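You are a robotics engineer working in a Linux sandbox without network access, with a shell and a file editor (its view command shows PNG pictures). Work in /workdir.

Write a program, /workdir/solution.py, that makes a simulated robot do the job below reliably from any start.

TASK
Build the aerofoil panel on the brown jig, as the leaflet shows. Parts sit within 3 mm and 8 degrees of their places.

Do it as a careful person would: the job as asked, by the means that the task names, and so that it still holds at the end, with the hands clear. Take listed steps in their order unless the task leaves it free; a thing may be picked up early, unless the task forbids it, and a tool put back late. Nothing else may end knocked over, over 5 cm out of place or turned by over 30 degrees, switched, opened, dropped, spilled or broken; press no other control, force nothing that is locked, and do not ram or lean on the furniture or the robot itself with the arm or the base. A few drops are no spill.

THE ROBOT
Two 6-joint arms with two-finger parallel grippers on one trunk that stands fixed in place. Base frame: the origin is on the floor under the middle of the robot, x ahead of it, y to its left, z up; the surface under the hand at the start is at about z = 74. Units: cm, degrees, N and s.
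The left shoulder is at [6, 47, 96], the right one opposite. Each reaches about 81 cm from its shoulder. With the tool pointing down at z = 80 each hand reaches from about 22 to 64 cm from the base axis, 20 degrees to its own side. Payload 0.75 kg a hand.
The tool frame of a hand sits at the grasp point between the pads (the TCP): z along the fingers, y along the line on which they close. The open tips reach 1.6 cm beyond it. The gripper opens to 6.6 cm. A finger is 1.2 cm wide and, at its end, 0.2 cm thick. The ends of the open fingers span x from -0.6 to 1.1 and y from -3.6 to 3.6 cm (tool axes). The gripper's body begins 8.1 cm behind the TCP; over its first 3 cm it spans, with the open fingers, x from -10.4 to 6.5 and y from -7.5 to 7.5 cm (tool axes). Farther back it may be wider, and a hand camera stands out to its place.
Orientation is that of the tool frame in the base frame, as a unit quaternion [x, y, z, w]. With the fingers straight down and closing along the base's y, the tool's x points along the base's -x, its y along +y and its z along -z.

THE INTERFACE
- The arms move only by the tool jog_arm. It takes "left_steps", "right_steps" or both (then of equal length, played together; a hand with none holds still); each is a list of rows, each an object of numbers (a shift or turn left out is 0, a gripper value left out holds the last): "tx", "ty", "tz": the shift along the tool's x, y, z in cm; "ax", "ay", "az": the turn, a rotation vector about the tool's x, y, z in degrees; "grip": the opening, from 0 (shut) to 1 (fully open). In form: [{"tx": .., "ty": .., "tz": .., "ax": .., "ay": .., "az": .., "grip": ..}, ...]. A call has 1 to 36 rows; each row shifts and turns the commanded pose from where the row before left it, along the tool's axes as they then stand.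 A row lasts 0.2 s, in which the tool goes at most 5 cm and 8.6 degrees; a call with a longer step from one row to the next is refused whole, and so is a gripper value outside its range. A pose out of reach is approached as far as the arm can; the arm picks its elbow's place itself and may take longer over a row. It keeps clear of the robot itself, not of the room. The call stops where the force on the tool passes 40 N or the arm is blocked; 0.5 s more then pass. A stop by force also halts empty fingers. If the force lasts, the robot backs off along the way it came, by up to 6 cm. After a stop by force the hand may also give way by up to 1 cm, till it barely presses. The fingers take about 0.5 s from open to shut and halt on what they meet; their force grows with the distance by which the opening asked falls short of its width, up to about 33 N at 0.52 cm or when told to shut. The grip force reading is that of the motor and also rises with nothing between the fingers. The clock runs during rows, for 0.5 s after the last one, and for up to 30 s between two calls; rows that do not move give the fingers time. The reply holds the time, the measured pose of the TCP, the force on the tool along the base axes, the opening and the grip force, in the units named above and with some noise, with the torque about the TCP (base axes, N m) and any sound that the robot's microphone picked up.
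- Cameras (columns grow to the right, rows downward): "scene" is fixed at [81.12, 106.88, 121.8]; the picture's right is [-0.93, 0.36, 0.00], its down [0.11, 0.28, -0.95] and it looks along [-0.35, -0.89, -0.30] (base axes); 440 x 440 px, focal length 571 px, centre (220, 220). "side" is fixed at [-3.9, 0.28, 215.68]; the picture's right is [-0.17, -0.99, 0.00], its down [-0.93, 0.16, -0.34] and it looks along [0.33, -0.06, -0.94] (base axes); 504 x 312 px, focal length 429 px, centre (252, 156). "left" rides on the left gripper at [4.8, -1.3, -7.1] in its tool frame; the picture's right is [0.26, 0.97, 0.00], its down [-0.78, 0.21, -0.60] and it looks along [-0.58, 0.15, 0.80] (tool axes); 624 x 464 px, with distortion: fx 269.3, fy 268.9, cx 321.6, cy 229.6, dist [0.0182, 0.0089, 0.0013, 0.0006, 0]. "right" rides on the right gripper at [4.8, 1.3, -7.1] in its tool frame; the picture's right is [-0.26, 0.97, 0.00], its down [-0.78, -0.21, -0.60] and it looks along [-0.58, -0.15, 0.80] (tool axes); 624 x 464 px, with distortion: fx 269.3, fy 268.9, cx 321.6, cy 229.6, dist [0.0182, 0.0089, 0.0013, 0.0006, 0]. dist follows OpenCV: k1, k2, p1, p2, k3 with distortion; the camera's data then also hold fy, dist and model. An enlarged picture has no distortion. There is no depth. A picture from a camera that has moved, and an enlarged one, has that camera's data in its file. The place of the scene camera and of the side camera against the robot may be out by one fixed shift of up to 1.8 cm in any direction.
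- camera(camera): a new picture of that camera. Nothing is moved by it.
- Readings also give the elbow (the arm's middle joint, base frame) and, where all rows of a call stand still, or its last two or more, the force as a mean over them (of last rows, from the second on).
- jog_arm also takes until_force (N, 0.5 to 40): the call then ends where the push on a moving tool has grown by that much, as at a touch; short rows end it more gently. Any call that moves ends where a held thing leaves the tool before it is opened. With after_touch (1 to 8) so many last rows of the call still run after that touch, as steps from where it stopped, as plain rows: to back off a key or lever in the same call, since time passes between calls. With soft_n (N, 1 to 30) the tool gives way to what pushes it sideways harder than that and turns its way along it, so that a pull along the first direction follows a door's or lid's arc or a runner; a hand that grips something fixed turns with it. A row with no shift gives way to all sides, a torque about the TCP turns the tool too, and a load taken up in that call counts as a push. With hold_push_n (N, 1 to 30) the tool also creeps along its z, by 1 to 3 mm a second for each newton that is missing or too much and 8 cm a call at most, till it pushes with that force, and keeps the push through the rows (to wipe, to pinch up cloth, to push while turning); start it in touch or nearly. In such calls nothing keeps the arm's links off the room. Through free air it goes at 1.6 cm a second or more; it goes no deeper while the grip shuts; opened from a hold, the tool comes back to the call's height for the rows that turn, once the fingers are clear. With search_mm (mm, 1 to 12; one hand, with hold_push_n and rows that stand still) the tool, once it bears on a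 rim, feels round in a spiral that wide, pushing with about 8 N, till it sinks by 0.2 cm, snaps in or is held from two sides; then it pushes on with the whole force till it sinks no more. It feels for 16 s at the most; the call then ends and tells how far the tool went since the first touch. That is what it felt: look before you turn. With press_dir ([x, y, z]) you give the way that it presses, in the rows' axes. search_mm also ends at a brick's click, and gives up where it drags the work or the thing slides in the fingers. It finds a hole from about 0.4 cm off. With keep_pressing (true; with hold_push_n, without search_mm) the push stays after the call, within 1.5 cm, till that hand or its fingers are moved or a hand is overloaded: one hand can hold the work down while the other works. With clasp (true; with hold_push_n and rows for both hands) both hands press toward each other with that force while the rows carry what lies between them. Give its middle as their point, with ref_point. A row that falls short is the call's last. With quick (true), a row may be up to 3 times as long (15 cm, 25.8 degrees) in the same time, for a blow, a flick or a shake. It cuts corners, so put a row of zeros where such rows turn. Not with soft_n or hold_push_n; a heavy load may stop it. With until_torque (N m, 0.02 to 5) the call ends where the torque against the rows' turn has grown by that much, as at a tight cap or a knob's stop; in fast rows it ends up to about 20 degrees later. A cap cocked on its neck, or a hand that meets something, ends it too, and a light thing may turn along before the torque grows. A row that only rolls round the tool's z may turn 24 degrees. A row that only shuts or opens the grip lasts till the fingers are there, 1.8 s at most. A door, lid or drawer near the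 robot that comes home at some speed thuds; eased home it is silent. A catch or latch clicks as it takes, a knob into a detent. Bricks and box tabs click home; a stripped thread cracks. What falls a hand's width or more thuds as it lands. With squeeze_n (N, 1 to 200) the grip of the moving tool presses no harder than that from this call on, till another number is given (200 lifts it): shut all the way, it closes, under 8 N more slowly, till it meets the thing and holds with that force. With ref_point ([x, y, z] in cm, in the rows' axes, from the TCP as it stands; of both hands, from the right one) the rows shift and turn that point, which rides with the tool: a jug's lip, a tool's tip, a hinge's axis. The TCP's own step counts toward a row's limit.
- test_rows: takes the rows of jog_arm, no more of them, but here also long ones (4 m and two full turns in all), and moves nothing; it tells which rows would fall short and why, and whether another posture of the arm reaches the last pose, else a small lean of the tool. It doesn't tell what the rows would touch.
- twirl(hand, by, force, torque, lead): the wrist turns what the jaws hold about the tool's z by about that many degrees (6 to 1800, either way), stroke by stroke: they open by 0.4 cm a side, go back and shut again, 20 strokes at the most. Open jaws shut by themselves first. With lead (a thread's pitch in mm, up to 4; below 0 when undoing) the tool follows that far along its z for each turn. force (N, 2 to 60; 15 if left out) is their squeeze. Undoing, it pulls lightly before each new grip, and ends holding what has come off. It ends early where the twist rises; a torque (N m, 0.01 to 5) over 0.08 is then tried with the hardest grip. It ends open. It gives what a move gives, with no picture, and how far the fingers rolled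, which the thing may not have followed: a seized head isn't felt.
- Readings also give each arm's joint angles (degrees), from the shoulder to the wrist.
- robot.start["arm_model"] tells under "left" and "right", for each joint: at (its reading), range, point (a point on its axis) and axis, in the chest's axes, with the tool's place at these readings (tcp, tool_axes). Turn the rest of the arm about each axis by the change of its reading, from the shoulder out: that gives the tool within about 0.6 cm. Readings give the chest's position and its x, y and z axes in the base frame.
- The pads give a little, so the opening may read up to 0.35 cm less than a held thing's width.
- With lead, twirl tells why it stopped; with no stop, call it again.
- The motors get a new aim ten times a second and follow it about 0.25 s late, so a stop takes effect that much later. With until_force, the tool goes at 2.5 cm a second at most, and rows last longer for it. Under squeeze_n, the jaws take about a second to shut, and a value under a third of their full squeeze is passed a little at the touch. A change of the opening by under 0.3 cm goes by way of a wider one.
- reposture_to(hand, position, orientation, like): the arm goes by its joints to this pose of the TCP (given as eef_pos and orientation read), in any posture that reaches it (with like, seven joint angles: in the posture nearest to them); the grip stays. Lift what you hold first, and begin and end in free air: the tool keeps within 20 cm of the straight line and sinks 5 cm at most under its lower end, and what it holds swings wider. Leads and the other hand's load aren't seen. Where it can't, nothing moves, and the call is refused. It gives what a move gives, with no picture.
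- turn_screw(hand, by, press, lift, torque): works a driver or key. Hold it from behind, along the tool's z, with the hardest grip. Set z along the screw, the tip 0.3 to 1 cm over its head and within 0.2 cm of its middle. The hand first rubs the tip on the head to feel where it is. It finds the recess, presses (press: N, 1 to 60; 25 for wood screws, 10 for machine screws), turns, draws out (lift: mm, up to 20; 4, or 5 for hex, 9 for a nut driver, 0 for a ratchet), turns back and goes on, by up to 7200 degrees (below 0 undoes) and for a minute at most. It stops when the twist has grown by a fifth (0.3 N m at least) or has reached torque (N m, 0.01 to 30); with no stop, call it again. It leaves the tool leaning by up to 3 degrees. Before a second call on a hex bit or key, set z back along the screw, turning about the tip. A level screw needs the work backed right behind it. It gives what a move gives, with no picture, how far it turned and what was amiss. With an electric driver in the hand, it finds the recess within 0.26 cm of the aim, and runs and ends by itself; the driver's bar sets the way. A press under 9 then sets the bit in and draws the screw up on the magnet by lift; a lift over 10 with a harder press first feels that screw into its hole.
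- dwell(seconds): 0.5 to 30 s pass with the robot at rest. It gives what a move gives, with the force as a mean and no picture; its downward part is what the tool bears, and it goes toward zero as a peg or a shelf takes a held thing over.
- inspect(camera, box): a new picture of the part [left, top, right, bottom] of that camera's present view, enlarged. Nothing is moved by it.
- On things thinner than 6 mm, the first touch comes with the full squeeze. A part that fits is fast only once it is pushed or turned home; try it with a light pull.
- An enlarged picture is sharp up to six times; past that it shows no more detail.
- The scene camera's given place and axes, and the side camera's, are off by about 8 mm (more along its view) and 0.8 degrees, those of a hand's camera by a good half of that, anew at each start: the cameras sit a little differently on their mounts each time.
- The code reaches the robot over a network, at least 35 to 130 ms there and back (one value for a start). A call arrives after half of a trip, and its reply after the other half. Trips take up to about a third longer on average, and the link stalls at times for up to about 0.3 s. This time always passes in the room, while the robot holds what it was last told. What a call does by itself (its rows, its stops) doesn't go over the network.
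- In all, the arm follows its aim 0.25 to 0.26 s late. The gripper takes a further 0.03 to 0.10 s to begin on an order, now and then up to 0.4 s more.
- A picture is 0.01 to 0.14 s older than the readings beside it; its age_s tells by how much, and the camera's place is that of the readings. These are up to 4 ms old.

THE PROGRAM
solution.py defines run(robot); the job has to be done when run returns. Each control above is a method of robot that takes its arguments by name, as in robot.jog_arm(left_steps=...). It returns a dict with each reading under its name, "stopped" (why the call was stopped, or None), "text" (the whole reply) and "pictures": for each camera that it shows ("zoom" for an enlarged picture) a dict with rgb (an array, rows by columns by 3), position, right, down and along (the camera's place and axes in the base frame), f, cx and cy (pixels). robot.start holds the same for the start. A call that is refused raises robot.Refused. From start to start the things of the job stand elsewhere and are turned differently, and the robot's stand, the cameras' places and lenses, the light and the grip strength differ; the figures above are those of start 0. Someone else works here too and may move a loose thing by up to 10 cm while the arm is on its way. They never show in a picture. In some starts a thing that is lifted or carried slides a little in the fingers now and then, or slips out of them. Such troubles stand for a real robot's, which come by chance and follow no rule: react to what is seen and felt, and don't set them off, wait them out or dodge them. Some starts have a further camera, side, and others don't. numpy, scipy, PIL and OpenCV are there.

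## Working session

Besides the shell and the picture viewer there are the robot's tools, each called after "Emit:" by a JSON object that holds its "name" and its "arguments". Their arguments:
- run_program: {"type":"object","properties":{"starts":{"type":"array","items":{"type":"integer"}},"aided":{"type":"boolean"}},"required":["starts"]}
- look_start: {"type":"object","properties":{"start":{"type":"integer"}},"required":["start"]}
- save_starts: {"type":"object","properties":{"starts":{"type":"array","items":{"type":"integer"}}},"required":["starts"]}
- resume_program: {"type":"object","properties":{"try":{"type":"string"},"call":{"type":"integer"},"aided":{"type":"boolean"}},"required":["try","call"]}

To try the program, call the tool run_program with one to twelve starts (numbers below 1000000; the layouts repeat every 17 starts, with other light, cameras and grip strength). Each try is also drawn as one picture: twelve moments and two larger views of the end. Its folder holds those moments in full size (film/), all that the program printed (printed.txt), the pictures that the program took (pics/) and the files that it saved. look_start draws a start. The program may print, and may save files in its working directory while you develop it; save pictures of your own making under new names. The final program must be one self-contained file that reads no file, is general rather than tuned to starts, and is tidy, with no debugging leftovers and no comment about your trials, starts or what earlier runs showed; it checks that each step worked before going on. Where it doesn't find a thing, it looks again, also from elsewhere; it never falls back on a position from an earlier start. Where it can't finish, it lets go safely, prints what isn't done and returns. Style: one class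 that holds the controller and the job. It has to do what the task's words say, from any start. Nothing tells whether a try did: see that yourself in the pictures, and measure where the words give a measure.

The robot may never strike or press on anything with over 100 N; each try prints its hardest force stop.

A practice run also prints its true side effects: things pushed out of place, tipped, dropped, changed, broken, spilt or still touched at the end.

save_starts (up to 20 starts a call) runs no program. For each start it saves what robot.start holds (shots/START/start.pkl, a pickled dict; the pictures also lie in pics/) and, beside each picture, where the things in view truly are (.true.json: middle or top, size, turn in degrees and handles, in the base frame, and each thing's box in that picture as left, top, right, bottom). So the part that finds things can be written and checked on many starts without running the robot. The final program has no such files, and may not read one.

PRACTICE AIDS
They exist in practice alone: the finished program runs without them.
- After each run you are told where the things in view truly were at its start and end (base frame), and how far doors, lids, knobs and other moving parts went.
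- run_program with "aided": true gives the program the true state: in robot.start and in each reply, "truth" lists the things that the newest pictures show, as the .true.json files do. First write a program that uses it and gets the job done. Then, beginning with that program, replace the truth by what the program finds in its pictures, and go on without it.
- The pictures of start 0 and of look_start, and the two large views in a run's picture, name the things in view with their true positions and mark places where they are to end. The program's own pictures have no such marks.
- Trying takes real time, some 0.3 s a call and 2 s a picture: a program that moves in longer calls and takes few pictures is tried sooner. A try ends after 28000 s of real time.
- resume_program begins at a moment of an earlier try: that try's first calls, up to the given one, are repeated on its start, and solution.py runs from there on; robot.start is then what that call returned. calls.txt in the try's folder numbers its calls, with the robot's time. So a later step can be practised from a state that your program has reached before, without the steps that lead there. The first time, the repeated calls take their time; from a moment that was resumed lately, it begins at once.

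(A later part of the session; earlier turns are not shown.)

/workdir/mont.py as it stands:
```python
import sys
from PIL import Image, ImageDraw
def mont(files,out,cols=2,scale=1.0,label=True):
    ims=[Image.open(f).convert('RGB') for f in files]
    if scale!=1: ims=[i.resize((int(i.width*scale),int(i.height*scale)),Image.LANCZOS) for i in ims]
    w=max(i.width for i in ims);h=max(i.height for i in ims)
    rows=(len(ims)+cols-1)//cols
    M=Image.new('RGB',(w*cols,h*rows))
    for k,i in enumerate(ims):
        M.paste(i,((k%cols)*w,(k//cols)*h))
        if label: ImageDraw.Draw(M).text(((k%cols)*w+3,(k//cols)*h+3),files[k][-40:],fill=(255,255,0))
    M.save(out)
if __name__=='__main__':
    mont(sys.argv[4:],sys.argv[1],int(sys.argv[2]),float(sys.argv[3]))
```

```bash
cd /workdir; cat src/e_core.py src/f_find.py
```

```text
class Failed(Exception):
    """A step did not work."""


class PanelBuilder:
    def __init__(self, robot):
        self.robot = robot
        self.right, self.left = self.arms = Arm("right", robot.start), Arm("left", robot.start)
        self.jig, self.board, self.fittings = Thing(jig()), Shape(), Shape()
        self.board.solids, self.fittings.solids = self.jig.shape.solids[:1], self.jig.shape.solids[1:]
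        self.room, self.leaflet = Thing(room()), Thing(leaflet())
        self.rack, self.stand = Thing(rack()), Thing(stand())
        self.things = [self.jig, self.room, self.leaflet, self.rack, self.stand]
        self.kinds = kinds()
        self.random = np.random.default_rng(0)
        per_arm = [2.0] * 6 + [0.12] * 3 + [0.4] * 3 + [0.1] * 3
        self.covariance = np.diag(np.array(per_arm * 2 + [5.0, 5.0, 5.0]) ** 2)

    # ------------------------------------------------------------ calls

    def call(self, name, **arguments):
        reply = getattr(self.robot, name)(**arguments)
        for arm in self.arms:
            arm.update(reply)
        return reply

    def drive(self, arm, aims, rest=0, width=None, **options):
        """Leads an arm's aim through joint postures, a row for each, and rests for some rows."""
        tools = arm.forward(np.r_[[arm.aim], np.reshape(aims, (-1, 6)), np.zeros((0, 6))])
        steps = np.r_[log6(inv(tools[:-1]) @ tools[1:]) if len(aims) else np.zeros((0, 6)), np.zeros((rest, 6))]
        rows = [dict(zip(("tx", "ty", "tz", "ax", "ay", "az"), map(float, step))) for step in steps]
        if width is not None:
            rows[0]["grip"] = float(np.clip(width / 6.6, 0, 1))
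        for first in range(0, len(rows), 36):
            reply = self.call("jog_arm", **{arm.name + "_steps": rows[first:first + 36]}, **options)
            if reply["stopped"]:
                arm.aim = arm.q + Arm.SAG
                raise Failed(f"the {arm.name} arm was stopped: {reply['stopped']}")
        if len(aims):
            arm.aim = np.array(aims[-1])
        return reply

    @staticmethod
    def spaced(arm, corners, step=3.0, turn=6.0):
        """Postures along straight lines in the joints, close enough together to be rows."""
        path = []
        for a, b in zip(corners[:-1], corners[1:]):
            tools = arm.forward(np.linspace(a, b, 11))
            distance, angle = apart(tools[:-1], tools[1:])
            count = int(np.ceil(max(10 * distance.max() / step, 10 * angle.max() / turn, abs(b - a).max() / 8, 1e-3)))
            path.extend(np.linspace(a, b, count + 1)[1:])

    def follow(self, arm, postures, rest=0, **options):
        """Takes the joints through postures, each aimed ahead by what its friction swallows."""
        lag, last, aims = arm.aim - arm.q, arm.q, []
        for q in postures:
            lag = np.where(abs(q - last) > 0.04, Arm.SAG + Arm.PLAY * np.sign(q - last), lag)
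            aims.append(q + lag)
            last = np.where(abs(q - last) > 0.04, q, last)
        return self.drive(arm, self.spaced(arm, [arm.aim] + aims, 4.5, 8), rest, **options)

    def clearance(self, shape, places, skip=(), far=1.5):
        """How near a shape comes to the things at each of its places, up to far."""
        return np.min([np.full(len(places), far)] + [thing.shape.clearance(shape, inv(thing.place) @ places, far)
                                                     for thing in self.things if thing not in skip and thing.place is not None], 0)

    def free_room(self, arm, tools, width=None):
        """The clearance of a hand and of what it holds."""
        skip = (arm.held, arm.body)
        room = self.clearance(gripper(round(arm.width if width is None else width, 1)), tools, skip)
        return room if arm.held is None else np.minimum(room, self.clearance(arm.held.shape, tools @ arm.hold, skip))

    def travel(self, arm, goal, rest=2, width=None):
        """Takes a hand to a pose through free air: straight, over a hump, or drawn in on the way."""
        arm.trim = np.eye(4)
        a, b = arm.q, arm.joints(goal)
        if arm.room(b) < -2:
            raise Failed(f"a pose is out of the {arm.name} arm's reach")
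        ways = [[a, b]] + [[a, a + (b - a) * 0.1 - [0, hump, 0, 0, 0, 0], b - (b - a) * 0.1 - [0, hump, 0, 0, 0, 0], b] for hump in (6, 14)]
        ways.append([a] + [np.array([q[0], -5, 100, 0, 80, q[5]]) for q in (a, b)] + [b])
        wide = max(arm.width, width or 0)
        need = min(1.2, self.free_room(arm, arm.tool(np.array([a, b])), wide).min() - 0.15)
        for way in ways:
            if self.free_room(arm, arm.tool(self.spaced(arm, way, 1.5, 4)), wide).min() >= need:
                return self.follow(arm, self.spaced(arm, way), rest, width=width)
        raise Failed(f"the {arm.name} arm has no free way")

    def grip(self, arm, width):
        self.drive(arm, [], 1, width)

    # ------------------------------------------------------------ looking

    def look(self, arm, box=None):
        if box is None:
            picture = self.robot.camera(camera=arm.name)["pictures"][arm.name]
        else:
            picture = self.robot.inspect(camera=arm.name, box=[int(b) for b in box])["pictures"]["zoom"]
        view = View(picture)
        view.arm, view.q, view.given = arm, arm.q.copy(), view.camera
        view.camera = arm.tool() @ arm.mount
        view.fingers = carry(inv(arm.mount), finger_screens(arm.width))
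        view.zoom, view.free = view.f / arm.lens.f, view.valid.copy()
        for triangle in view.pixel(view.fingers):
            cv2.fillConvexPoly(view.free, np.clip(triangle, -3000, 3000).astype(np.int32), 0)
        return view

    def screens(self, view, but=None):
        return np.concatenate([view.fingers] + [carry(inv(view.camera) @ thing.place, thing.shape.triangles)
                                                for thing in self.things if thing is not but and thing.place is not None])

    def seat_camera(self, arm, view):
        """Finds the camera's true place on the hand from the outline of the open fingers."""
        shape, expected, nothing = fingers(arm.width), inv(arm.mount), np.zeros((0, 3, 3))
        across = np.arange(-1.4, 1.41, 0.07)
        places = expected @ shift(*grid(across, across, np.arange(-1.6, 1.61, 0.2)))
        start = places[view.scores(*view.edges(shape, expected, nothing, 6), places, 2).argmax()]
        place, _, share, _ = view.fit(shape, expected, doubt(0.5, 0.3), nothing, (5, 3, 2), start)
        if share > 0.6:
            arm.mount = inv(place)
        return share > 0.6

    def calibrate(self, view, start=None):
        """Finds the jig in a picture and learns from it how the arm differs from its readings."""
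        arm, first = view.arm, 15 * self.arms.index(view.arm)
        nudges = np.r_[np.zeros((1, 18)), np.eye(18) * 0.01]
        cameras = arm.calibrated(view.q, arm.errors + nudges[:, :15]) @ arm.mount
        places = inv(cameras) @ self.jig.place @ shift(nudges[:, 15], nudges[:, 16]) @ spin("z", nudges[:, 17])
        expected, J = places[0], np.zeros((6, 33))
        J[:, np.r_[first:first + 15, 30:33]] = log6(inv(expected) @ places[1:]).T / 0.01
        A = adjoint(inv(expected))
        spread = J @ self.covariance @ J.T + A @ doubt(0.04, 0.08) @ A.T
        place, left_over, share, count = view.fit(self.jig.shape, expected, spread, self.screens(view, self.jig), (5, 3, 2), start)
        view.share = share, count, log6(inv(place @ inv(expected)))
        if share < 0.45 or count < 40:
            return False
        gain = self.covariance @ J.T @ np.linalg.inv(spread)
        change = gain @ log6(inv(expected) @ place)
        self.covariance = self.covariance - gain @ (spread - left_over) @ gain.T
        for k, each in enumerate(self.arms):
            each.errors = each.errors + change[15 * k:15 * k + 15]
        self.jig.place = self.jig.place @ shift(*change[30:32]) @ spin("z", change[32])
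        view.camera = self.jig.place @ inv(place)
        arm.trim = view.camera @ inv(arm.calibrated(view.q, arm.errors) @ arm.mount)
        return True

    def from_above(self, view, z, x=(20, 85), y=(-70, 50), step=0.1):
        """The picture laid out on a level plane: colours, which cells the camera sees, and their places."""
        cells = np.stack(np.meshgrid(np.arange(*x, step), np.arange(*y, step), [z], indexing="ij"), -1)[:, :, 0]
        seen = carry(inv(view.camera), cells)
        pixels = view.pixel(seen)
        return np.log(view.sample(view.tone, pixels)), (view.sample(view.free, pixels) > 0) & view.inside(pixels) & (seen[..., 2] > 2), cells

    def find_jig(self, view):
        """The brown board's rough place in the room, and the jig's place in the camera's frame if its slots show."""
        colour, seen, cells = self.from_above(view, TABLE + BOARD)
        red, green, blue = np.moveaxis(colour - colour.mean(2, keepdims=True), 2, 0)
        brown = (seen & (red - blue > 0.35) & (red - green < 0.5) & (red - green > 0.05)).astype(np.uint8)
        brown = cv2.morphologyEx(brown, cv2.MORPH_CLOSE, np.ones((9, 9), np.uint8))
        brown = cv2.morphologyEx(brown, cv2.MORPH_OPEN, np.ones((35, 35), np.uint8))
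        outlines = cv2.findContours(brown, cv2.RETR_EXTERNAL, cv2.CHAIN_APPROX_SIMPLE)[0]
        if not outlines:
            return None, None
        outline = max(outlines, key=cv2.contourArea)
        corners = cells[0, 0, :2] + 0.1 * cv2.boxPoints(cv2.minAreaRect(outline))[:, ::-1]
        short = min(corners[1] - corners[0], corners[2] - corners[1], key=np.linalg.norm)
        rough = shift(*corners.mean(0), TABLE + BOARD) @ spin("z", wrap(2 * np.degrees(np.arctan2(short[1], short[0]))) / 2)
        board = cv2.erode(cv2.fillConvexPoly(0 * brown, cv2.convexHull(outline), 1), np.ones((15, 15), np.uint8))
        dark = cv2.morphologyEx(colour[..., 0], cv2.MORPH_BLACKHAT, np.ones((15, 15), np.uint8)) > 0.35
        _, _, stats, middles = cv2.connectedComponentsWithStats((dark & seen).astype(np.uint8) & board)
        spots = np.array([(*(cells[0, 0, :2] + 0.1 * middle[::-1]), TABLE + BOARD)
                          for middle, stat in zip(middles[1:], stats[1:]) if 25 < stat[4] < 200]).reshape(-1, 3)
        slots = np.array([(x, y, 0) for x in TABS for y in STATIONS])
        if len(spots) < 10 or cv2.contourArea(outline) < 55000:
            return rough, None
        nearest = np.linalg.norm(carry(rough, slots)[:, None] - spots, axis=2).argmin(1)
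        flat = (view.project(spots[nearest]) - view.centre) / view.f
        agree = cv2.findHomography(slots[:, :2], flat, cv2.RANSAC, 2.5 / view.f)[1].ravel() > 0
        if agree.sum() < 10:
            return rough, None
        guess = inv(view.camera) @ rough
        _, turn, move = cv2.solvePnP(slots[agree], flat[agree], np.eye(3), None, cv2.Rodrigues(guess[:3, :3])[0],
                                     guess[:3, 3:].copy(), True)
        return rough, pose(move.ravel(), cv2.Rodrigues(turn)[0])

    def viewpoint(self, arm, target, distance, yaw=0, lean=0, toward=None):
        """A free pose, as near to the wanted one as can be, from which the camera sees a point past the fingers."""
        outward = np.degrees(np.arctan2(*(target - arm.shoulder)[1::-1]))
        toward = outward if toward is None else toward
        turns, leans, towards = grid(np.arange(-180, 180, 20), np.arange(0, 56, 5), [toward, outward])
        costs = abs(turns) / 4 + abs(leans - lean) + 15 * (towards != toward)
        ahead = arm.mount[:3, 3] * [1, 0, 1] + distance * unit([-0.2, 0, 1])
        poses = pose(target) @ leaning(yaw + turns, leans, towards) @ pose(-ahead)
        good = np.nonzero(arm.room(arm.joints(poses)) > 4)[0]
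        for some in np.array_split(good[np.argsort(costs[good])], 12):
            free = some[self.free_room(arm, poses[some], 6.6) > 1.4] if len(some) else some
            if len(free):
                return poses[free[0]]
        raise Failed(f"the {arm.name} arm has no view of a place")

    def park(self, arm):
        self.travel(arm, shift(30, 42 * arm.side, 104) @ pointing(), 0)

    def get_bearings(self):
        """Finds the jig and calibrates both arms on it."""
        for arm in self.arms:
            arm.lens = View(self.robot.start["pictures"][arm.name])
            self.seat_camera(arm, arm.lens)
        self.park(self.left)
        for arm in self.arms:
            spots = [np.array([x, y, TABLE]) for y in (-5, -25, 15) for x in (52, 40, 64)]
            middle = None if self.jig.place is None else self.jig.place[:3, 3]
            for _ in range(12):
                self.travel(arm, self.viewpoint(arm, spots.pop(0) if middle is None else middle, 38))
                view = self.look(arm)
                rough, start = self.find_jig(view)
                if start is not None:
                    self.jig.place = rough if self.jig.place is None else self.jig.place
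                    if self.calibrate(view, start):
                        break
                middle = None if rough is None else rough[:3, 3] + self.random.normal(size=3) * [2, 2, 0]
            else:
                raise Failed("the jig was not found")
            self.furnish()
            for y, distance, yaw, lean, toward in ((6, 26, 0, 0, 0), (12, 19, 0, 0, 0), (8, 20, 0, 25, 0), (8, 20, 40, 0, 40),
                                                   (4, 20, 80, 25, 90), (4, 20, 130, 20, 40), (8, 19, 180, 35, 0)):
                target = carry(self.jig.place, (0, y * arm.side, 0))
                self.travel(arm, self.viewpoint(arm, target, distance, -arm.side * yaw, lean, -arm.side * toward))
                self.calibrate(self.look(arm))
            self.park(arm)
        along = self.covariance[:, 30:]
        self.covariance = self.covariance - along @ np.linalg.solve(along[30:], along.T)
        self.furnish()

    def furnish(self):
        """Sets the room and, till it has been looked at, the leaflet by the jig."""
        self.room.place, self.leaflet.place = self.jig.place, self.jig.place @ shift(12, 0, -BOARD)

    # ------------------------------------------------------------ finding the things

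    def read_colours(self, view):
        """Gives a view its colours as against the table's, and marks the pixels where a loose part could show."""
        pixels = np.stack(np.meshgrid(np.arange(view.width), np.arange(view.height)), -1)
        x, y, _ = np.moveaxis(carry(inv(self.jig.place), view.ground(pixels, TABLE + 0.5)), -1, 0)
        to_camera, covered = inv(view.camera), np.zeros_like(view.free)
        view.board = view.silhouette(self.board, to_camera @ self.jig.place) > 0
        view.silhouette(self.fittings, to_camera @ self.jig.place, covered)
        for thing in self.things:
            if thing.place is not None and thing not in (self.jig, self.room) and (thing.kind is None or thing.seat is not None):
                view.silhouette(thing.shape, to_camera @ thing.place, covered)
        view.open = ((x > -27) & (x < 40) & (y > -55) & (y < 46) & (view.free > 0)
                     & (cv2.dilate(covered, np.ones((3, 3), np.uint8)) == 0))
        colour, table = np.log(view.tone - 15), view.open & ~view.board
        if table.sum() > 4000:
            colour -= np.median(colour[table], 0)
        elif view.board.any():
            colour -= np.median(colour[view.board], 0) - [0.22, 0.02, -0.35]
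        bright = colour.mean(2)
        coarse = np.where(table, np.clip(bright * 200 + 128, 0, 255), 128).astype(np.uint8)[::6, ::6]
        around = cv2.resize(cv2.medianBlur(np.ascontiguousarray(coarse), 25), bright.shape[::-1])
        view.colours = colour[..., 0] - colour[..., 2], colour[..., 0] - colour[..., 1], bright - (around - 128.0) / 200

    def refine(self, view, thing, place, spread, reaches=(4, 2), start=None):
        """Fits a thing in a picture near a place in the room: its place, covariance, share and number of edge points."""
        to_camera = inv(view.camera)
        place, *rest = view.fit(thing.shape, to_camera @ place, spread, self.screens(view, thing), reaches,
                                None if start is None else to_camera @ start)
        return view.camera @ place, *rest

    def sweep(self, views, thing, guess, reach, turn, step=0.25):
        """Finds an upright fixture about a guess by its edges, coarse to fine."""
        for size in (4, 2, 1):
            across = np.arange(-reach, reach + 0.01, step * size)
            x, y, yaw = grid(across, across, np.arange(-turn, turn + 0.01, min(turn, 0.7 * size)))
            places = guess @ shift(x, y) @ spin("z", yaw)
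            guess = places[sum(view.scores(*view.edges(thing.shape, inv(view.camera) @ guess, view.fingers, 14),
                                           inv(view.camera) @ places, 1.2 * size) for view in views).argmax()]
            reach, turn = step * size * 1.5, min(turn, 1.05 * size)
        shares = []
        for view in views:
            guess, _, share, _ = self.refine(view, thing, guess, doubt(0.2, 0.2, 0.05, 0.1, 0.1, 0.5))
            shares.append(share)
        return guess, max(shares)

    @staticmethod
    def lying(place, slack=1.0):
        """The covariance, in its own frame, of a part that lies on a level surface."""
        A = adjoint(inv(pose(R=place[:3, :3])))
        return A @ doubt(0.4 * slack, 0.4 * slack, 0.1, 0.6, 0.6, 6 * slack) @ A.T

    def blobs(self, view, kind):
        """The patches of a kind's colour that are about its size: where each lies, and its mask."""
        mask = (kind.colour(*view.colours) & view.open).astype(np.uint8)
        mask = cv2.morphologyEx(cv2.morphologyEx(mask, cv2.MORPH_OPEN, np.ones((3, 3), np.uint8)), cv2.MORPH_CLOSE, np.ones((7, 7), np.uint8))
        sizes = np.sort(np.ptp(kind.shape.cloud, axis=0))
        for outline in cv2.findContours(mask, cv2.RETR_EXTERNAL, cv2.CHAIN_APPROX_NONE)[0]:
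            outline = cv2.convexHull(outline)
            pixel = outline[:, 0].astype(float).mean(0)
            middle = view.ground(pixel, TABLE + 1.3)
            rays = unit(view.ground(outline[:, 0], TABLE) - view.camera[:3, 3]) * np.linalg.norm(middle - view.camera[:3, 3])
            area = np.linalg.norm(np.cross(rays - rays.mean(0), np.roll(rays, 1, 0) - rays.mean(0)).sum(0)) / 2
            if 0.18 < area / (sizes[1] * sizes[2]) < 1.9:
                yield middle, cv2.fillConvexPoly(np.zeros_like(mask), outline, 1)

    def explain(self, view, thing, mask, count):
        """The resting poses of a part that best fill a patch, each with its merit, the best first."""
        left, top, width, height = cv2.boundingRect(mask)
        margin = max(width, height) // 2 + 4
        window = np.s_[max(top - margin, 0):top + height + margin, max(left - margin, 0):left + width + margin]
        corner, patch = (window[1].start, window[0].start), mask[window] > 0
        rows, columns = np.nonzero(patch)
        centre, to_camera = np.array([columns.mean(), rows.mean()]) + corner, inv(view.camera)
        on_board = abs(carry(inv(self.jig.place), view.ground(centre, TABLE + BOARD + 1))[:2]).__lt__((9.5, 19)).all()
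        floor, known = TABLE + BOARD * on_board, view.open[window] | patch

        def drawn(place):
            return (view.silhouette(thing.shape, to_camera @ place, np.zeros(patch.shape, np.uint8), corner) > 0) & known

        def overlap(place):
            own = drawn(place)
            return (own & patch).sum() / (patch.sum() + 0.5 * (own & ~patch).sum())

        guesses = []
        for k, rest in enumerate(thing.kind.rests):
            half = carry(rest, thing.shape.solids[0][0])[:, 2].mean()
            middle = view.ground(centre, floor + half)
            for yaw in range(0, 360, 15):
                place = shift(*middle[:2], floor) @ spin("z", yaw) @ rest
                rows, columns = np.nonzero(drawn(place))
                if len(rows):
                    place = pose(middle - view.ground(np.array([columns.mean(), rows.mean()]) + corner, floor + half)) @ place
                    guesses.append((overlap(place) + 0.05 * (k == 0), k, place))
        results = []
        for _, k, place in sorted(guesses, key=lambda guess: -guess[0]):
            if len(results) < count and all(apart(place, other @ thing.kind.turns)[1].min() > 25 for _, other in results):
                place, _, share, found = self.refine(view, thing, place, self.lying(place), (6, 3, 2))
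                results.append((overlap(place) + share + 0.02 * found / np.sqrt(patch.sum()) + 0.08 * (k == 0), place))
        return sorted(results, key=lambda result: -result[0])
```

```bash
cd /workdir; cat src/x1.py src/x2.py src/y_debug.py dev/lib.py dev/d2.py; ls runs | tail -20; ls shots/0 shots/0/pics 2>/dev/null; cat runs/015_start1/printed.txt | head -40
```

```text
class Exp(PanelBuilder):
    log = []
    shots = {}
    def drive(self, arm, aims, rest=0, width=None, **o):
        q0, a0 = arm.q.copy(), arm.aim.copy()
        r = super().drive(arm, aims, rest, width, **o)
        self.log.append(dict(arm=arm.name, tag=getattr(self, 'tag', ''), q0=q0, a0=a0, q=arm.q.copy(), aim=arm.aim.copy(), force=arm.force, t=r['time'], n=len(aims), rest=rest))
        return r
    def calibrate(self, view, start=None):
        ok = super().calibrate(view, start)
        self.shares = getattr(self, 'shares', '') + f' {view.share[0]:.2f}'
        return ok
    def shot(self, arm, name, P=None, half=None):
        box = None
        if P is not None:
            u, v = arm.lens.pixel(carry(inv(arm.tool() @ arm.mount), P))
            u = np.clip(u, half, 624 - half); v = np.clip(v, half * .74, 464 - half * .74)
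            box = [u - half, v - half * .74, u + half, v + half * .74]
        view = self.look(arm, box)
        pic = list(self.robot.last['pictures'].values())[0]
        self.shots[name] = dict(pic=pic, camera=view.camera, fingers=view.fingers, zoom=view.zoom, tools={a.name: a.tool() for a in self.arms}, widths={a.name: a.width for a in self.arms}, arm=arm.name, jig=self.jig.place)
        Image.fromarray(pic['rgb']).save(name + '.png')
        return view


def run(robot):
    B = Exp(Recorder(robot)); R, L = B.arms
    try:
        B.get_bearings()
        print('jig', log6(B.jig.place), B.robot.n, B.shares)
        J = B.jig.place
        def go(arm, name, x, y, d, *a):
            try:
                B.travel(arm, B.viewpoint(arm, carry(J, (x, y, -BOARD)), d, *a)); B.shot(arm, name)
            except Failed as e: print(name, e)
        go(R, 'a0', 13, -12, 32); go(R, 'a1', 19, -40, 32); go(R, 'a2', 7, -40, 32); go(R, 'a3', -6, -40, 32); go(R, 'a4', -19, -40, 32)
        go(R, 'a5', -18, -10, 30); go(R, 'a6', -18, -12, 22, 90, 15, 90)
        B.park(R)
        go(L, 'b0', 13, 12, 32); go(L, 'b1', -2, 33, 32); go(L, 'b2', -2, 33, 26, -90, 25, -90); go(L, 'b3', -18, 10, 30); go(L, 'b4', -18, 12, 22, -90, 15, -90)
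    except Exception:
        traceback.print_exc(file=sys.stdout)
    pickle.dump((B.log, B.shots), open('log.pkl', 'wb'))


import pickle, time, os, sys, traceback
from PIL import Image
np.set_printoptions(precision=2, suppress=True, linewidth=200)


def overlay(view, items, screens=None, scale=1):
    im = cv2.resize(np.clip(view.rgb, 0, 255).astype(np.uint8), None, fx=scale, fy=scale, interpolation=cv2.INTER_CUBIC)
    for k, (shape, place) in enumerate(items):
        scr = np.concatenate([view.fingers] + [carry(T, s.triangles) for s, T in items if T is not place]) if screens is None else screens
        P, _ = view.edges(shape, place, scr, 2.5 / scale)
        for u in (view.pixel(carry(place, P)) + .5) * scale - .5:
            im[int(round(u[1])), int(round(u[0]))] = [(0, 255, 0), (255, 0, 255), (0, 255, 255), (255, 255, 0)][k % 4]
    return im


class Recorder:
    def __init__(self, robot):
        self.robot, self.start, self.n, self.pictures = robot, robot.start, 0, []
    def __getattr__(self, name):
        if name.startswith('__') or name == 'robot':
        f = getattr(self.robot, name)
        if not callable(f) or isinstance(f, type):
            return f
        def g(**k):
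            self.n += 1
            self.last = f(**k)
            return self.last
        return g
import pickle,time,sys
exec(''.join(open(f'/workdir/src/{n}.py').read() for n in('a_geom','b_view','c_arm','d_shapes','d_kinds','e_core','f_find','y_debug')))
def load_shots(run):
    out={}
    for k,s in pickle.load(open(f'/workdir/runs/{run}/log.pkl','rb'))[1].items():
        v=View(s['pic']);v.camera,v.fingers,v.zoom,v.info=s['camera'],s['fingers'],s['zoom'],s;out[k]=v;v.free=v.valid.copy()
        for t in v.pixel(v.fingers): cv2.fillConvexPoly(v.free,np.clip(t,-3000,3000).astype(np.int32),0)
    return out
def ortho(v,T,u,w,ppc=90,name=None,items=()):
    "plane x-z of the frame T (in room)"
    U,W=np.meshgrid(np.arange(*u,1/ppc),np.arange(w[1],w[0],-1/ppc))
    P=carry(T,np.stack([U,0*U,W],-1))
    im=np.clip(v.sample(v.rgb,v.project(P)),0,255)
    im=(255*(im/255)**.7).astype(np.uint8).copy()
    for a in range(int(np.ceil(u[0])),int(u[1])+1):
        x=int(round((a-u[0])*ppc));im[::4,min(x,im.shape[1]-1)]=(255,0,0);cv2.putText(im,str(a),(x+2,12),0,.45,(255,0,0))
    for a in range(int(np.ceil(w[0])),int(w[1])+1):
        y=int(round((w[1]-a)*ppc));im[min(y,im.shape[0]-1),::4]=(255,0,0);cv2.putText(im,str(a),(2,y-2),0,.45,(255,0,0))
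    for poly in items:
        for a,b in zip(poly,np.roll(poly,-1,0)):
            for t in np.linspace(0,1,int(np.linalg.norm(np.subtract(a,b))*ppc/4)+2):
                p=np.array(a)*(1-t)+np.array(b)*t
                x,y=int(round((p[0]-u[0])*ppc)),int(round((w[1]-p[1])*ppc))
                if 0<=x<im.shape[1] and 0<=y<im.shape[0]: im[y,x]=(0,255,0)
    if name: Image.fromarray(im).save(name)
    return im
def tile(ims,cols,name,scale=1):
    h=max(i.shape[0] for i in ims);w=max(i.shape[1] for i in ims)
    M=np.zeros((h*((len(ims)+cols-1)//cols),w*cols,3),np.uint8)
    for k,i in enumerate(ims): M[k//cols*h:k//cols*h+i.shape[0],k%cols*w:k%cols*w+i.shape[1]]=i
    Image.fromarray(cv2.resize(M,None,fx=scale,fy=scale,interpolation=cv2.INTER_AREA)).save(name)
def bundle(make,par,free,views,places,reaches=(6,4,3,2,2),sig=(.15,.25),extra=None,part=(1,1,.01,.01,.01,5),world=None):
    """places: of the shape in each camera (start); world: the shape's place in the room (common prior)"""
    par=dict(par);places=list(places);nv=len(views)
    for reach in reaches:
        S=make(par);others=[make({**par,f:par[f]+1e-4}) for f in free];obs=[]
        for v,T in zip(views,places):
            scr=v.fingers if extra is None else np.concatenate([v.fingers,carry(inv(v.camera),extra)])
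            P,N=v.edges(S,T,scr,2)
            a,b=S.edges[:,0],S.edges[:,1];d=b-a
            t=np.clip(((P[:,None]-a)*d).sum(2)/np.maximum((d*d).sum(1),1e-9),0,1);i=np.linalg.norm(a+t[...,None]*d-P[:,None],axis=2).argmin(1);t=t[np.arange(len(P)),i][:,None]
            D=np.array([(o.edges[i,0]*(1-t)+o.edges[i,1]*t-P)/1e-4 for o in others]).reshape(len(free),len(P),3)
            C=carry(T,P);z=v.zoom**.7;o,s=v.steps_across(v.pixel(C),N,reach*z)
            g=np.c_[N,-(N*C[:,:2]).sum(1)/C[:,2]]*(v.f/C[:,2:])@T[:3,:3]
            obs.append((o/z,np.clip((s-.03)/.08,0,1),np.c_[g,np.radians(np.cross(P,g)),np.einsum('knd,nd->nk',D,g)]/z))
        x=np.zeros(6*nv+6+len(free))
        for it in range(12):
            w0=max(.5,reach*1.0*.75**it);H=np.eye(len(x))*1.;b=np.zeros(len(x));st=[]
            ii=np.arange(6*nv,6*nv+6);H[ii,ii]+=1/np.array(part)**2
            for k,(o,s,A) in enumerate(obs):
                ii=np.r_[6*k:6*k+6,6*nv+6:len(x)]
                r=o-(A@x[ii])[:,None];w=s*np.exp(-(r/w0)**2);j=w.argmax(1);a=np.arange(len(j));r=r[a,j];w=w[a,j]
                H[np.ix_(ii,ii)]+=A.T@(A*w[:,None])*2;b[ii]+=A.T@(w*r)*2;st.append((len(r),(w>.2).mean(),np.sqrt((w*r*r).sum()/max(w.sum(),1e-9))))
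                e=log6(inv(places[k])@inv(views[k].camera)@world);W=np.linalg.inv(doubt(*sig));ii=np.r_[6*k:6*k+6,6*nv:6*nv+6];A=np.c_[np.eye(6),-np.eye(6)]
                H[np.ix_(ii,ii)]+=A.T@W@A;b[ii]+=A.T@W@(e-A@x[ii])
            x+=np.linalg.solve(H,b)
        places=[T@exp6(x[6*k:6*k+6]) for k,T in enumerate(places)];world=world@exp6(x[6*nv:6*nv+6])
        for i,f in enumerate(free): par[f]+=x[6*nv+6+i]
    sd=np.sqrt(np.diag(np.linalg.inv(H)))[6*nv+6:]
    print(' '.join(f'{k}={par[k]:.3f}'+(f'({s:.2f})' if s>.012 else '') for k,s in zip(free,sd)))
    print(' '.join(f'[{n} {a:.2f} {r:.2f}]' for n,a,r in st), log6(world))
    print(np.array([log6(inv(world)@v.camera@T) for v,T in zip(views,places)]))
    return par,places,world
def search(v,S,world,r=.8,dyaw=20):
    best=None
    for yaw in np.arange(-dyaw,dyaw+1,5):
        T=inv(v.camera)@world@spin('z',yaw);a=np.arange(-r,r+.01,.08);Ts=T@shift(*grid(a,a))
        s=v.scores(*v.edges(S,T,v.fingers,6),Ts,2*v.zoom**.7)
        if best is None or s.max()>best[0]: best=s.max(),Ts[s.argmax()]
    return best[1]

import json,glob
class Stub: pass
def builder(st,J=None):
    r=Stub();r.start=pickle.load(open(f'/workdir/shots/{st%17}/start.pkl','rb'));B=PanelBuilder(r)
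    if J is not None: B.jig.place=J;B.furnish()
    return B
def truth(st):
    T={}
    for f in glob.glob(f'/workdir/shots/{st%17}/pics/*.true.json'):
        for t in json.load(open(f))['things']: T[tuple(t['centre'])]=t
    return list(T.values())
from lib import *
ims=[]
for st in map(int,sys.argv[1:]):
    V=load_shots(f'015_start{st}');B=builder(st,V['a0'].info['jig']);J=B.jig.place
    if st==1: print({k:len(x.rests) for k,x in B.kinds.items()})
    t=time.time()
    B.leaflet.place=None
    W,sh=B.sweep([V['a0'],V['b0']],B.leaflet,J@shift(17,0,-BOARD),7,20);B.leaflet.place=W;print(st,'leaflet',log6(inv(J)@W)[[0,1,5]],round(sh,2),end=' ')
    W,sh=B.sweep([V['a5'],V['b3']],B.stand,J@shift(-17.3,0,-.65),2,2);B.stand.place=W;print('stand',log6(inv(J)@W)[[0,1,5]],round(sh,2),round(time.time()-t,1))
    tr=[x for x in truth(st) if 'foam' in x['name']]
    for k in 'a0 a1 a2 a3 a4 a5 b3'.split():
        v=V[k];B.read_colours(v);items=[(B.leaflet.shape,inv(v.camera)@B.leaflet.place),(B.stand.shape,inv(v.camera)@B.stand.place)];out=''
        for name in('foam block','tray','servo','pitot block'):
            kind=B.kinds[name]
            for mid,mask in B.blobs(v,kind):
                d=np.linalg.norm(mid-v.camera[:3,3])
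                if d>48: continue
                t=time.time();r=B.explain(v,Thing(kind.shape,None,kind),mask,5);W=r[0][1];items.append((kind.shape,inv(v.camera)@W))
                out+=f' {name[0]}{r[0][0]:.2f}/{r[1][0]:.2f}'+('' if W[2,2]>.99 else '!')
                if name[0]=='f':
                    x=min(tr,key=lambda x:np.linalg.norm(x['centre']-W[:3,3]))
                    if np.linalg.norm(x['centre']-W[:3,3])<3: out+=f"({wrap(heading(W)-x['yaw']-90):.0f})"
        print('  ',k,out,round(time.time()-t,2))
        if k in('a0','a2','a4','a5'): ims.append(overlay(v,items)[:330])
tile(ims[:15],3,'../tmp/m.png')
003_start0
004_start0
005_start0
006_start0
007_start0
008_start0
009_start0
010_start0
011_start0
012_start0
013_start0
014_start0
015_start1
015_start10
015_start12
015_start15
015_start2
015_start4
015_start5
015_start8
shots/0:
pics
start.pkl

shots/0/pics:
000_left.json
000_left.png
000_left.true.json
000_right.json
000_right.png
000_right.true.json
000_scene.json
000_scene.png
000_scene.true.json
000_side.json
000_side.png
000_side.true.json
jig [48.85 -8.   75.85  0.    0.    0.11] 35  0.88 0.83 0.80 0.81 0.84 0.87 0.87 0.84 0.92 0.90 0.90 0.90 0.85 0.87 0.84 0.91
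```

View /workdir/start0/pics/000_side.png

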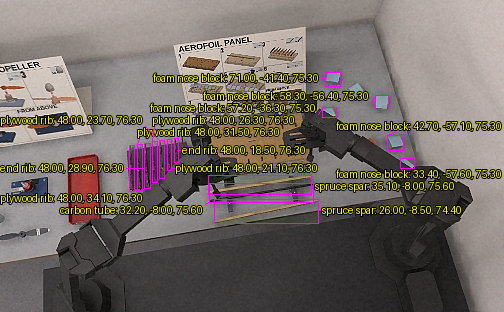

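View /workdir/start0/pics/000_scene.png

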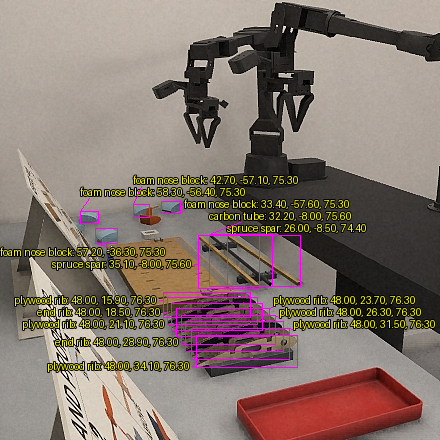

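View /workdir/tmp/m.png

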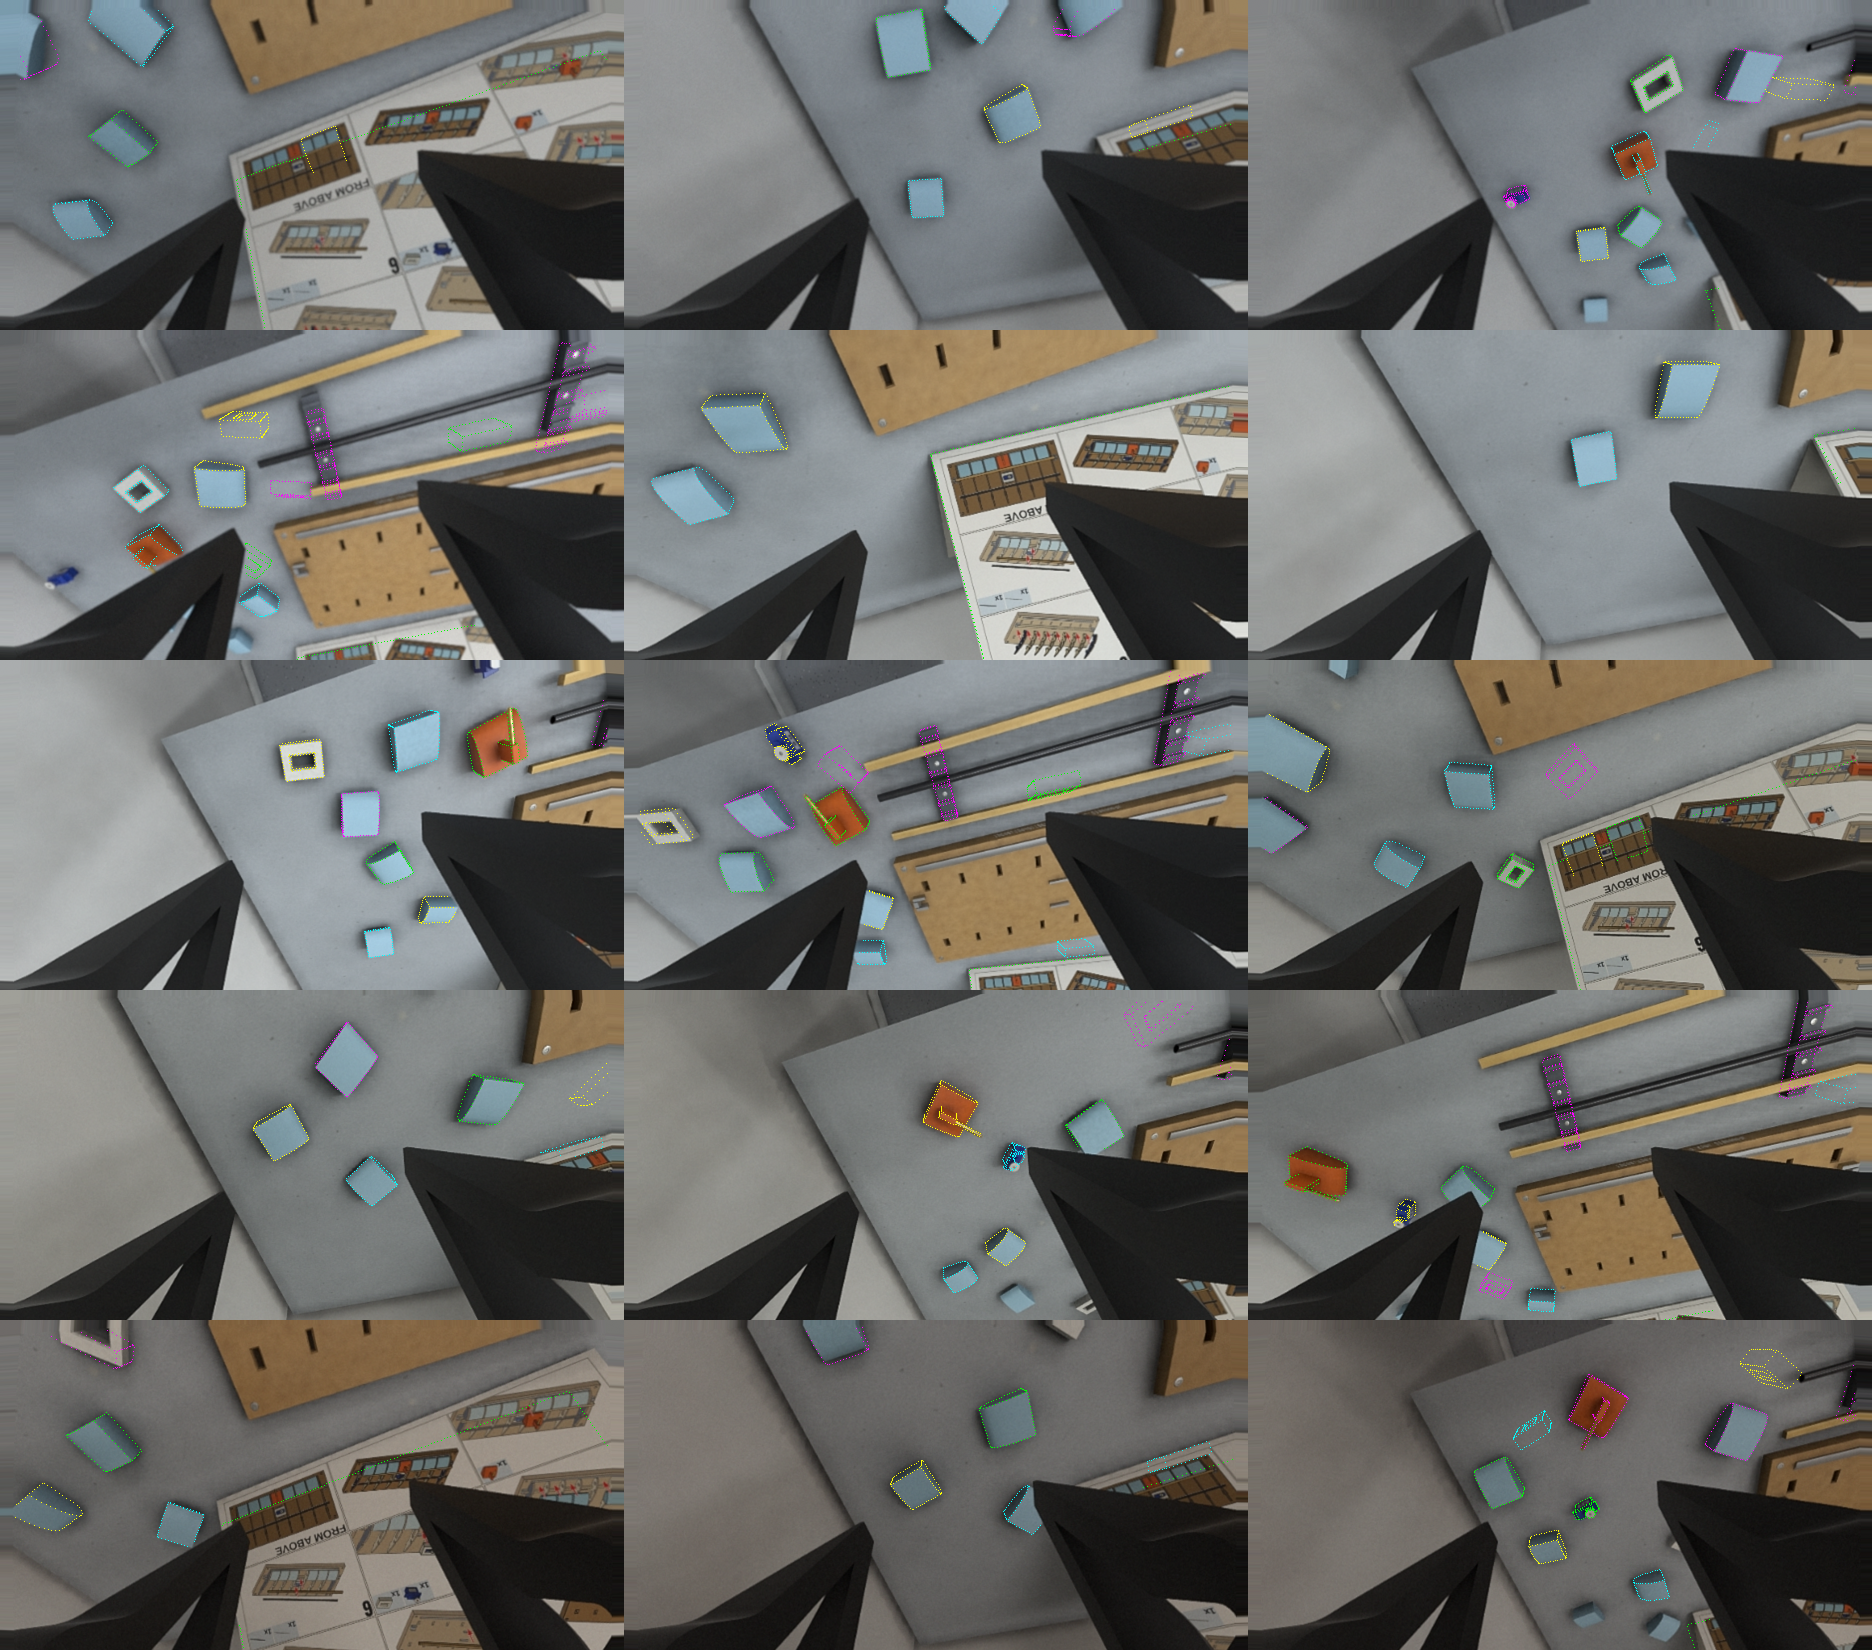

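```bash
cd /workdir; ls runs/015_start1; python mont.py tmp/n.png 3 1 runs/015_start1/{a5,a6,b1,b2,b3,b4}.png
```

```text
a0.png
a1.png
a2.png
a3.png
a4.png
a5.png
a6.png
b0.png
b1.png
b2.png
b3.png
b4.png
calls.txt
film
film.png
log.pkl
pics
printed.txt
solution.py
```

View /workdir/tmp/n.png

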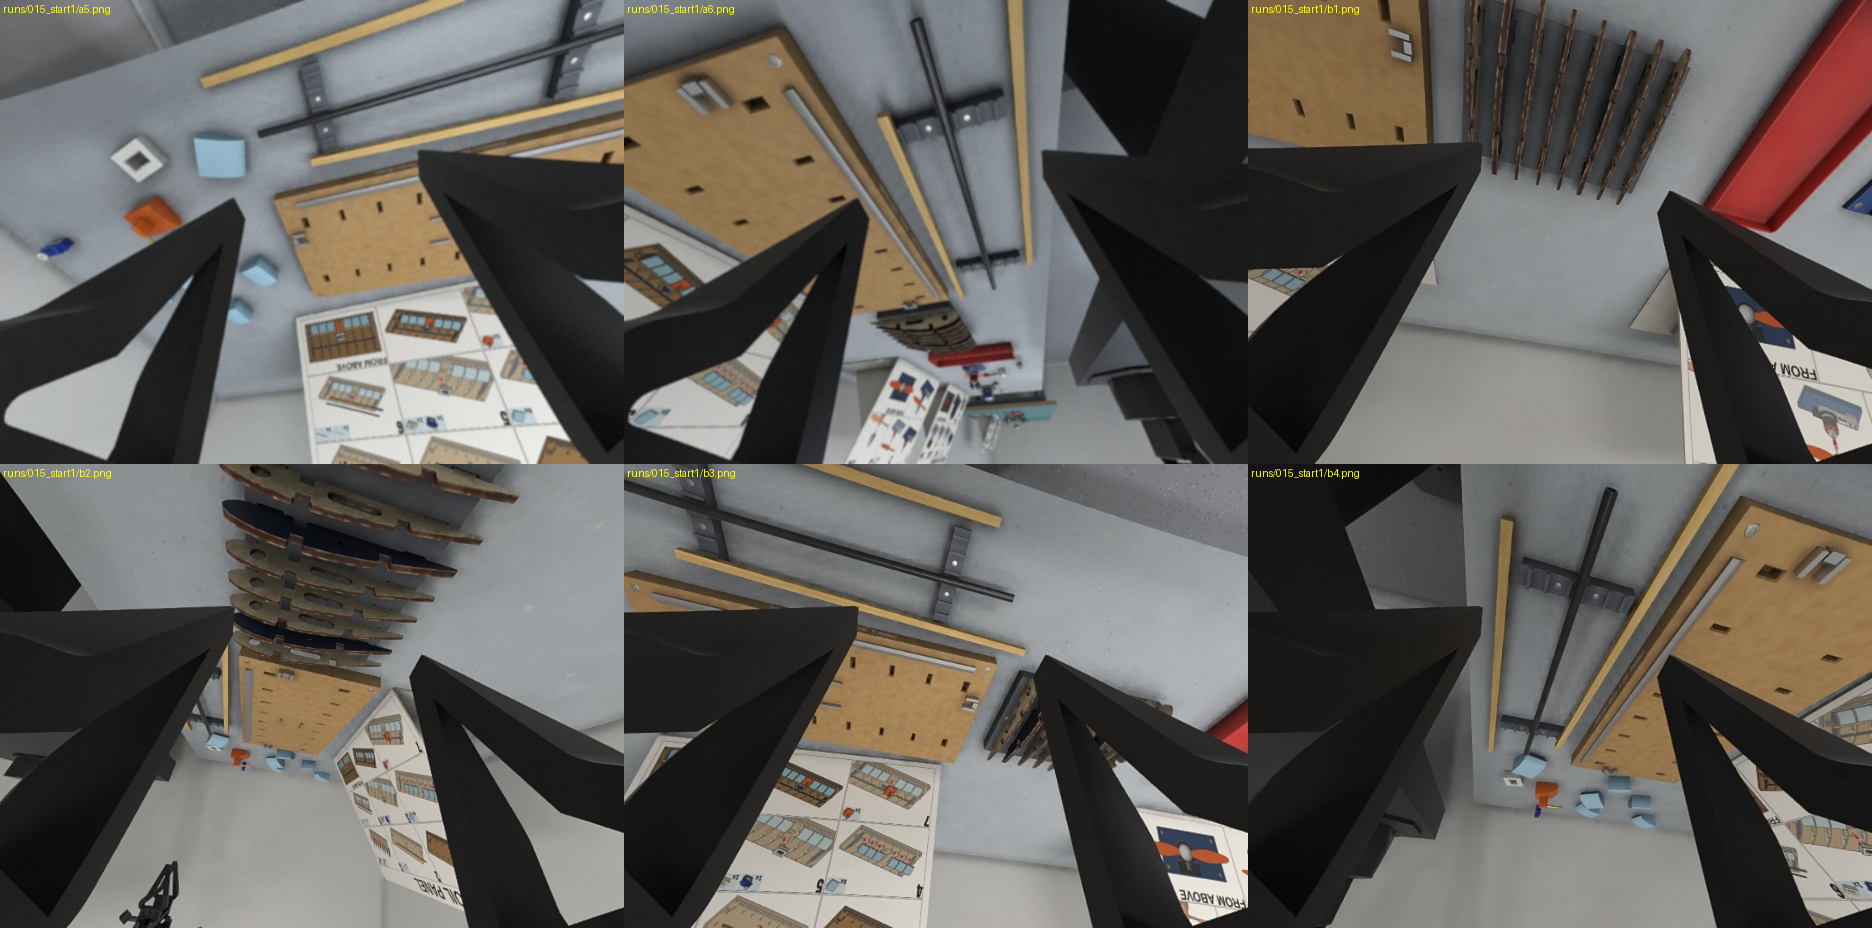

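```bash
cd /workdir; for r in 009 010 011 012 013 014; do echo == $r; grep -n "def settle\|def nudge\|def correct" runs/${r}_start0/solution.py; done; f=$(grep -l "0.85 \*" runs/0{09,10,11,12,13,14}_start0/solution.py | tail -1); echo $f; grep -n -B22 -A22 "0.85 \*" $f | tail -90; tail -30 $(dirname $f)/printed.txt | cut -c1-220; head -12 runs/015_start1/calls.txt | cut -c1-200
```

```text
== 009
== 010
== 011
== 012
== 013
750:    def settle(self, arm, goal, mode):
== 014

1 3.8 s jog_arm
2 6.8 s jog_arm
3 6.9 s camera
4 8.9 s jog_arm
5 8.9 s camera
6 10.8 s jog_arm
7 10.9 s camera
8 12.9 s jog_arm
9 13.0 s camera
10 16.1 s jog_arm
11 16.2 s camera
12 19.2 s jog_armdirname: missing operand
Try 'dirname --help' for more information.
tail: cannot open '/printed.txt' for reading: No such file or directory
```

```bash
cd /workdir; sed -n 745,830p runs/013_start0/solution.py; cat runs/013_start0/printed.txt | cut -c1-240 | head -30
```

```text
    def error(self, arm, goal):
        T = arm.forward(arm.q)
        return np.r_[goal[:3, 3] - T[:3, 3], log6(goal @ inv(T))[3:]]

    def settle(self, arm, goal, mode):
        hist = []
        for k in range(14):
            e = self.error(arm, goal); hist.append(e)
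            if np.hypot(*e[:2]) < .04 and np.linalg.norm(e[3:]) < .3 and abs(e[2]) < .25:
                break
            T = arm.forward(arm.q + np.r_[np.zeros((1, 6)), np.eye(6) * .01])
            J = np.c_[T[1:, :3, 3] - T[0, :3, 3], log6(T[1:] @ inv(T[0]))[:, 3:]].T / .01
            w = np.array([1 / .03, 1 / .03, 1 / .15, 1 / .2, 1 / .2, 1 / .2])
            if mode == 'A':
                dq = np.linalg.solve(J, e)
                take = np.where(abs(dq) > .04, np.sign(dq) * BAND - arm.slack, 0)
                self.drive(arm, [arm.aim + .9 * dq + .85 * take])
            elif mode == 'B':
                # enumerate which joints to move; cost for reversals
                best = None
                for m in range(1, 64):
                    use = np.array([(m >> j) & 1 for j in range(6)], bool)
                    if use[3:].any() and not use[3:].all():
                        continue
                    dq = np.zeros(6); dq[use] = np.linalg.lstsq(J[:, use] * w[:, None], e * w, rcond=None)[0]
                    take = np.where(use, np.sign(dq) * BAND - arm.slack, 0)
                    cost = (((J @ dq - e) * w) ** 2).sum() + ((J * w[:, None]) ** 2).sum(0) @ ((.15 * take) ** 2 + (.15 * dq) ** 2 + use * np.array([0, 0, 0, .12, .12, .12]) ** 2)
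                    if best is None or cost < best[0]:
                        best = cost, dq, take
                self.drive(arm, [arm.aim + .9 * best[1] + .85 * best[2]])
            elif mode == 'C':
                if np.linalg.norm(e[3:]) > .35:
                    dq = np.linalg.solve(J, e)
                    take = np.where(abs(dq) > .04, np.sign(dq) * BAND - arm.slack, 0)
                    self.drive(arm, [arm.aim + .9 * dq + .85 * take])
                else:
                    self.drive(arm, [arm.inverse(pose(e[:3] * [1, 1, .5]) @ arm.forward(arm.aim))])
        return hist


def run(robot):
    B = Exp2(Recorder(robot)); R, L = B.arms
    out = []
    try:
        B.move(L, shift(34, 36, 104) @ pointing())
        rng = np.random.default_rng(0)
        B.move(R, shift(46, -18, 92) @ leaning(90, 20, 30))
        for base in (shift(54, -8, 84) @ leaning(180, 35, 0), shift(57, -8, 84) @ leaning(90, 28, 90) @ shift(0, 0, 0) if 0 else shift(52, -10, 84) @ leaning(90, 25, 90)):
            for mode in 'ABC':
                for k in range(7):
                    goal = exp6(rng.normal(size=6) * [.8, .8, .3, 0, 0, 0]) @ base @ exp6(rng.normal(size=6) * [0, 0, 0, 1, 1, 1])
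                    B.move(R, shift(z=3) @ goal, 0)
                    q = R.joints(goal); B.drive(R, np.linspace(R.aim, q + B.sag(R, q) + [0, .65, 0, 0, 0, 0], 4)[1:])
                    h = B.settle(R, goal, mode)
                    d = []
                    for i in range(4):
                        B.drive(R, [R.inverse(shift(z=-.25) @ R.forward(R.aim))]); d.append(B.error(R, goal))
                    out.append((mode, h, d))
    except Exception:
        traceback.print_exc(file=sys.stdout)
    pickle.dump((B.log, out), open('log.pkl', 'wb'))
```

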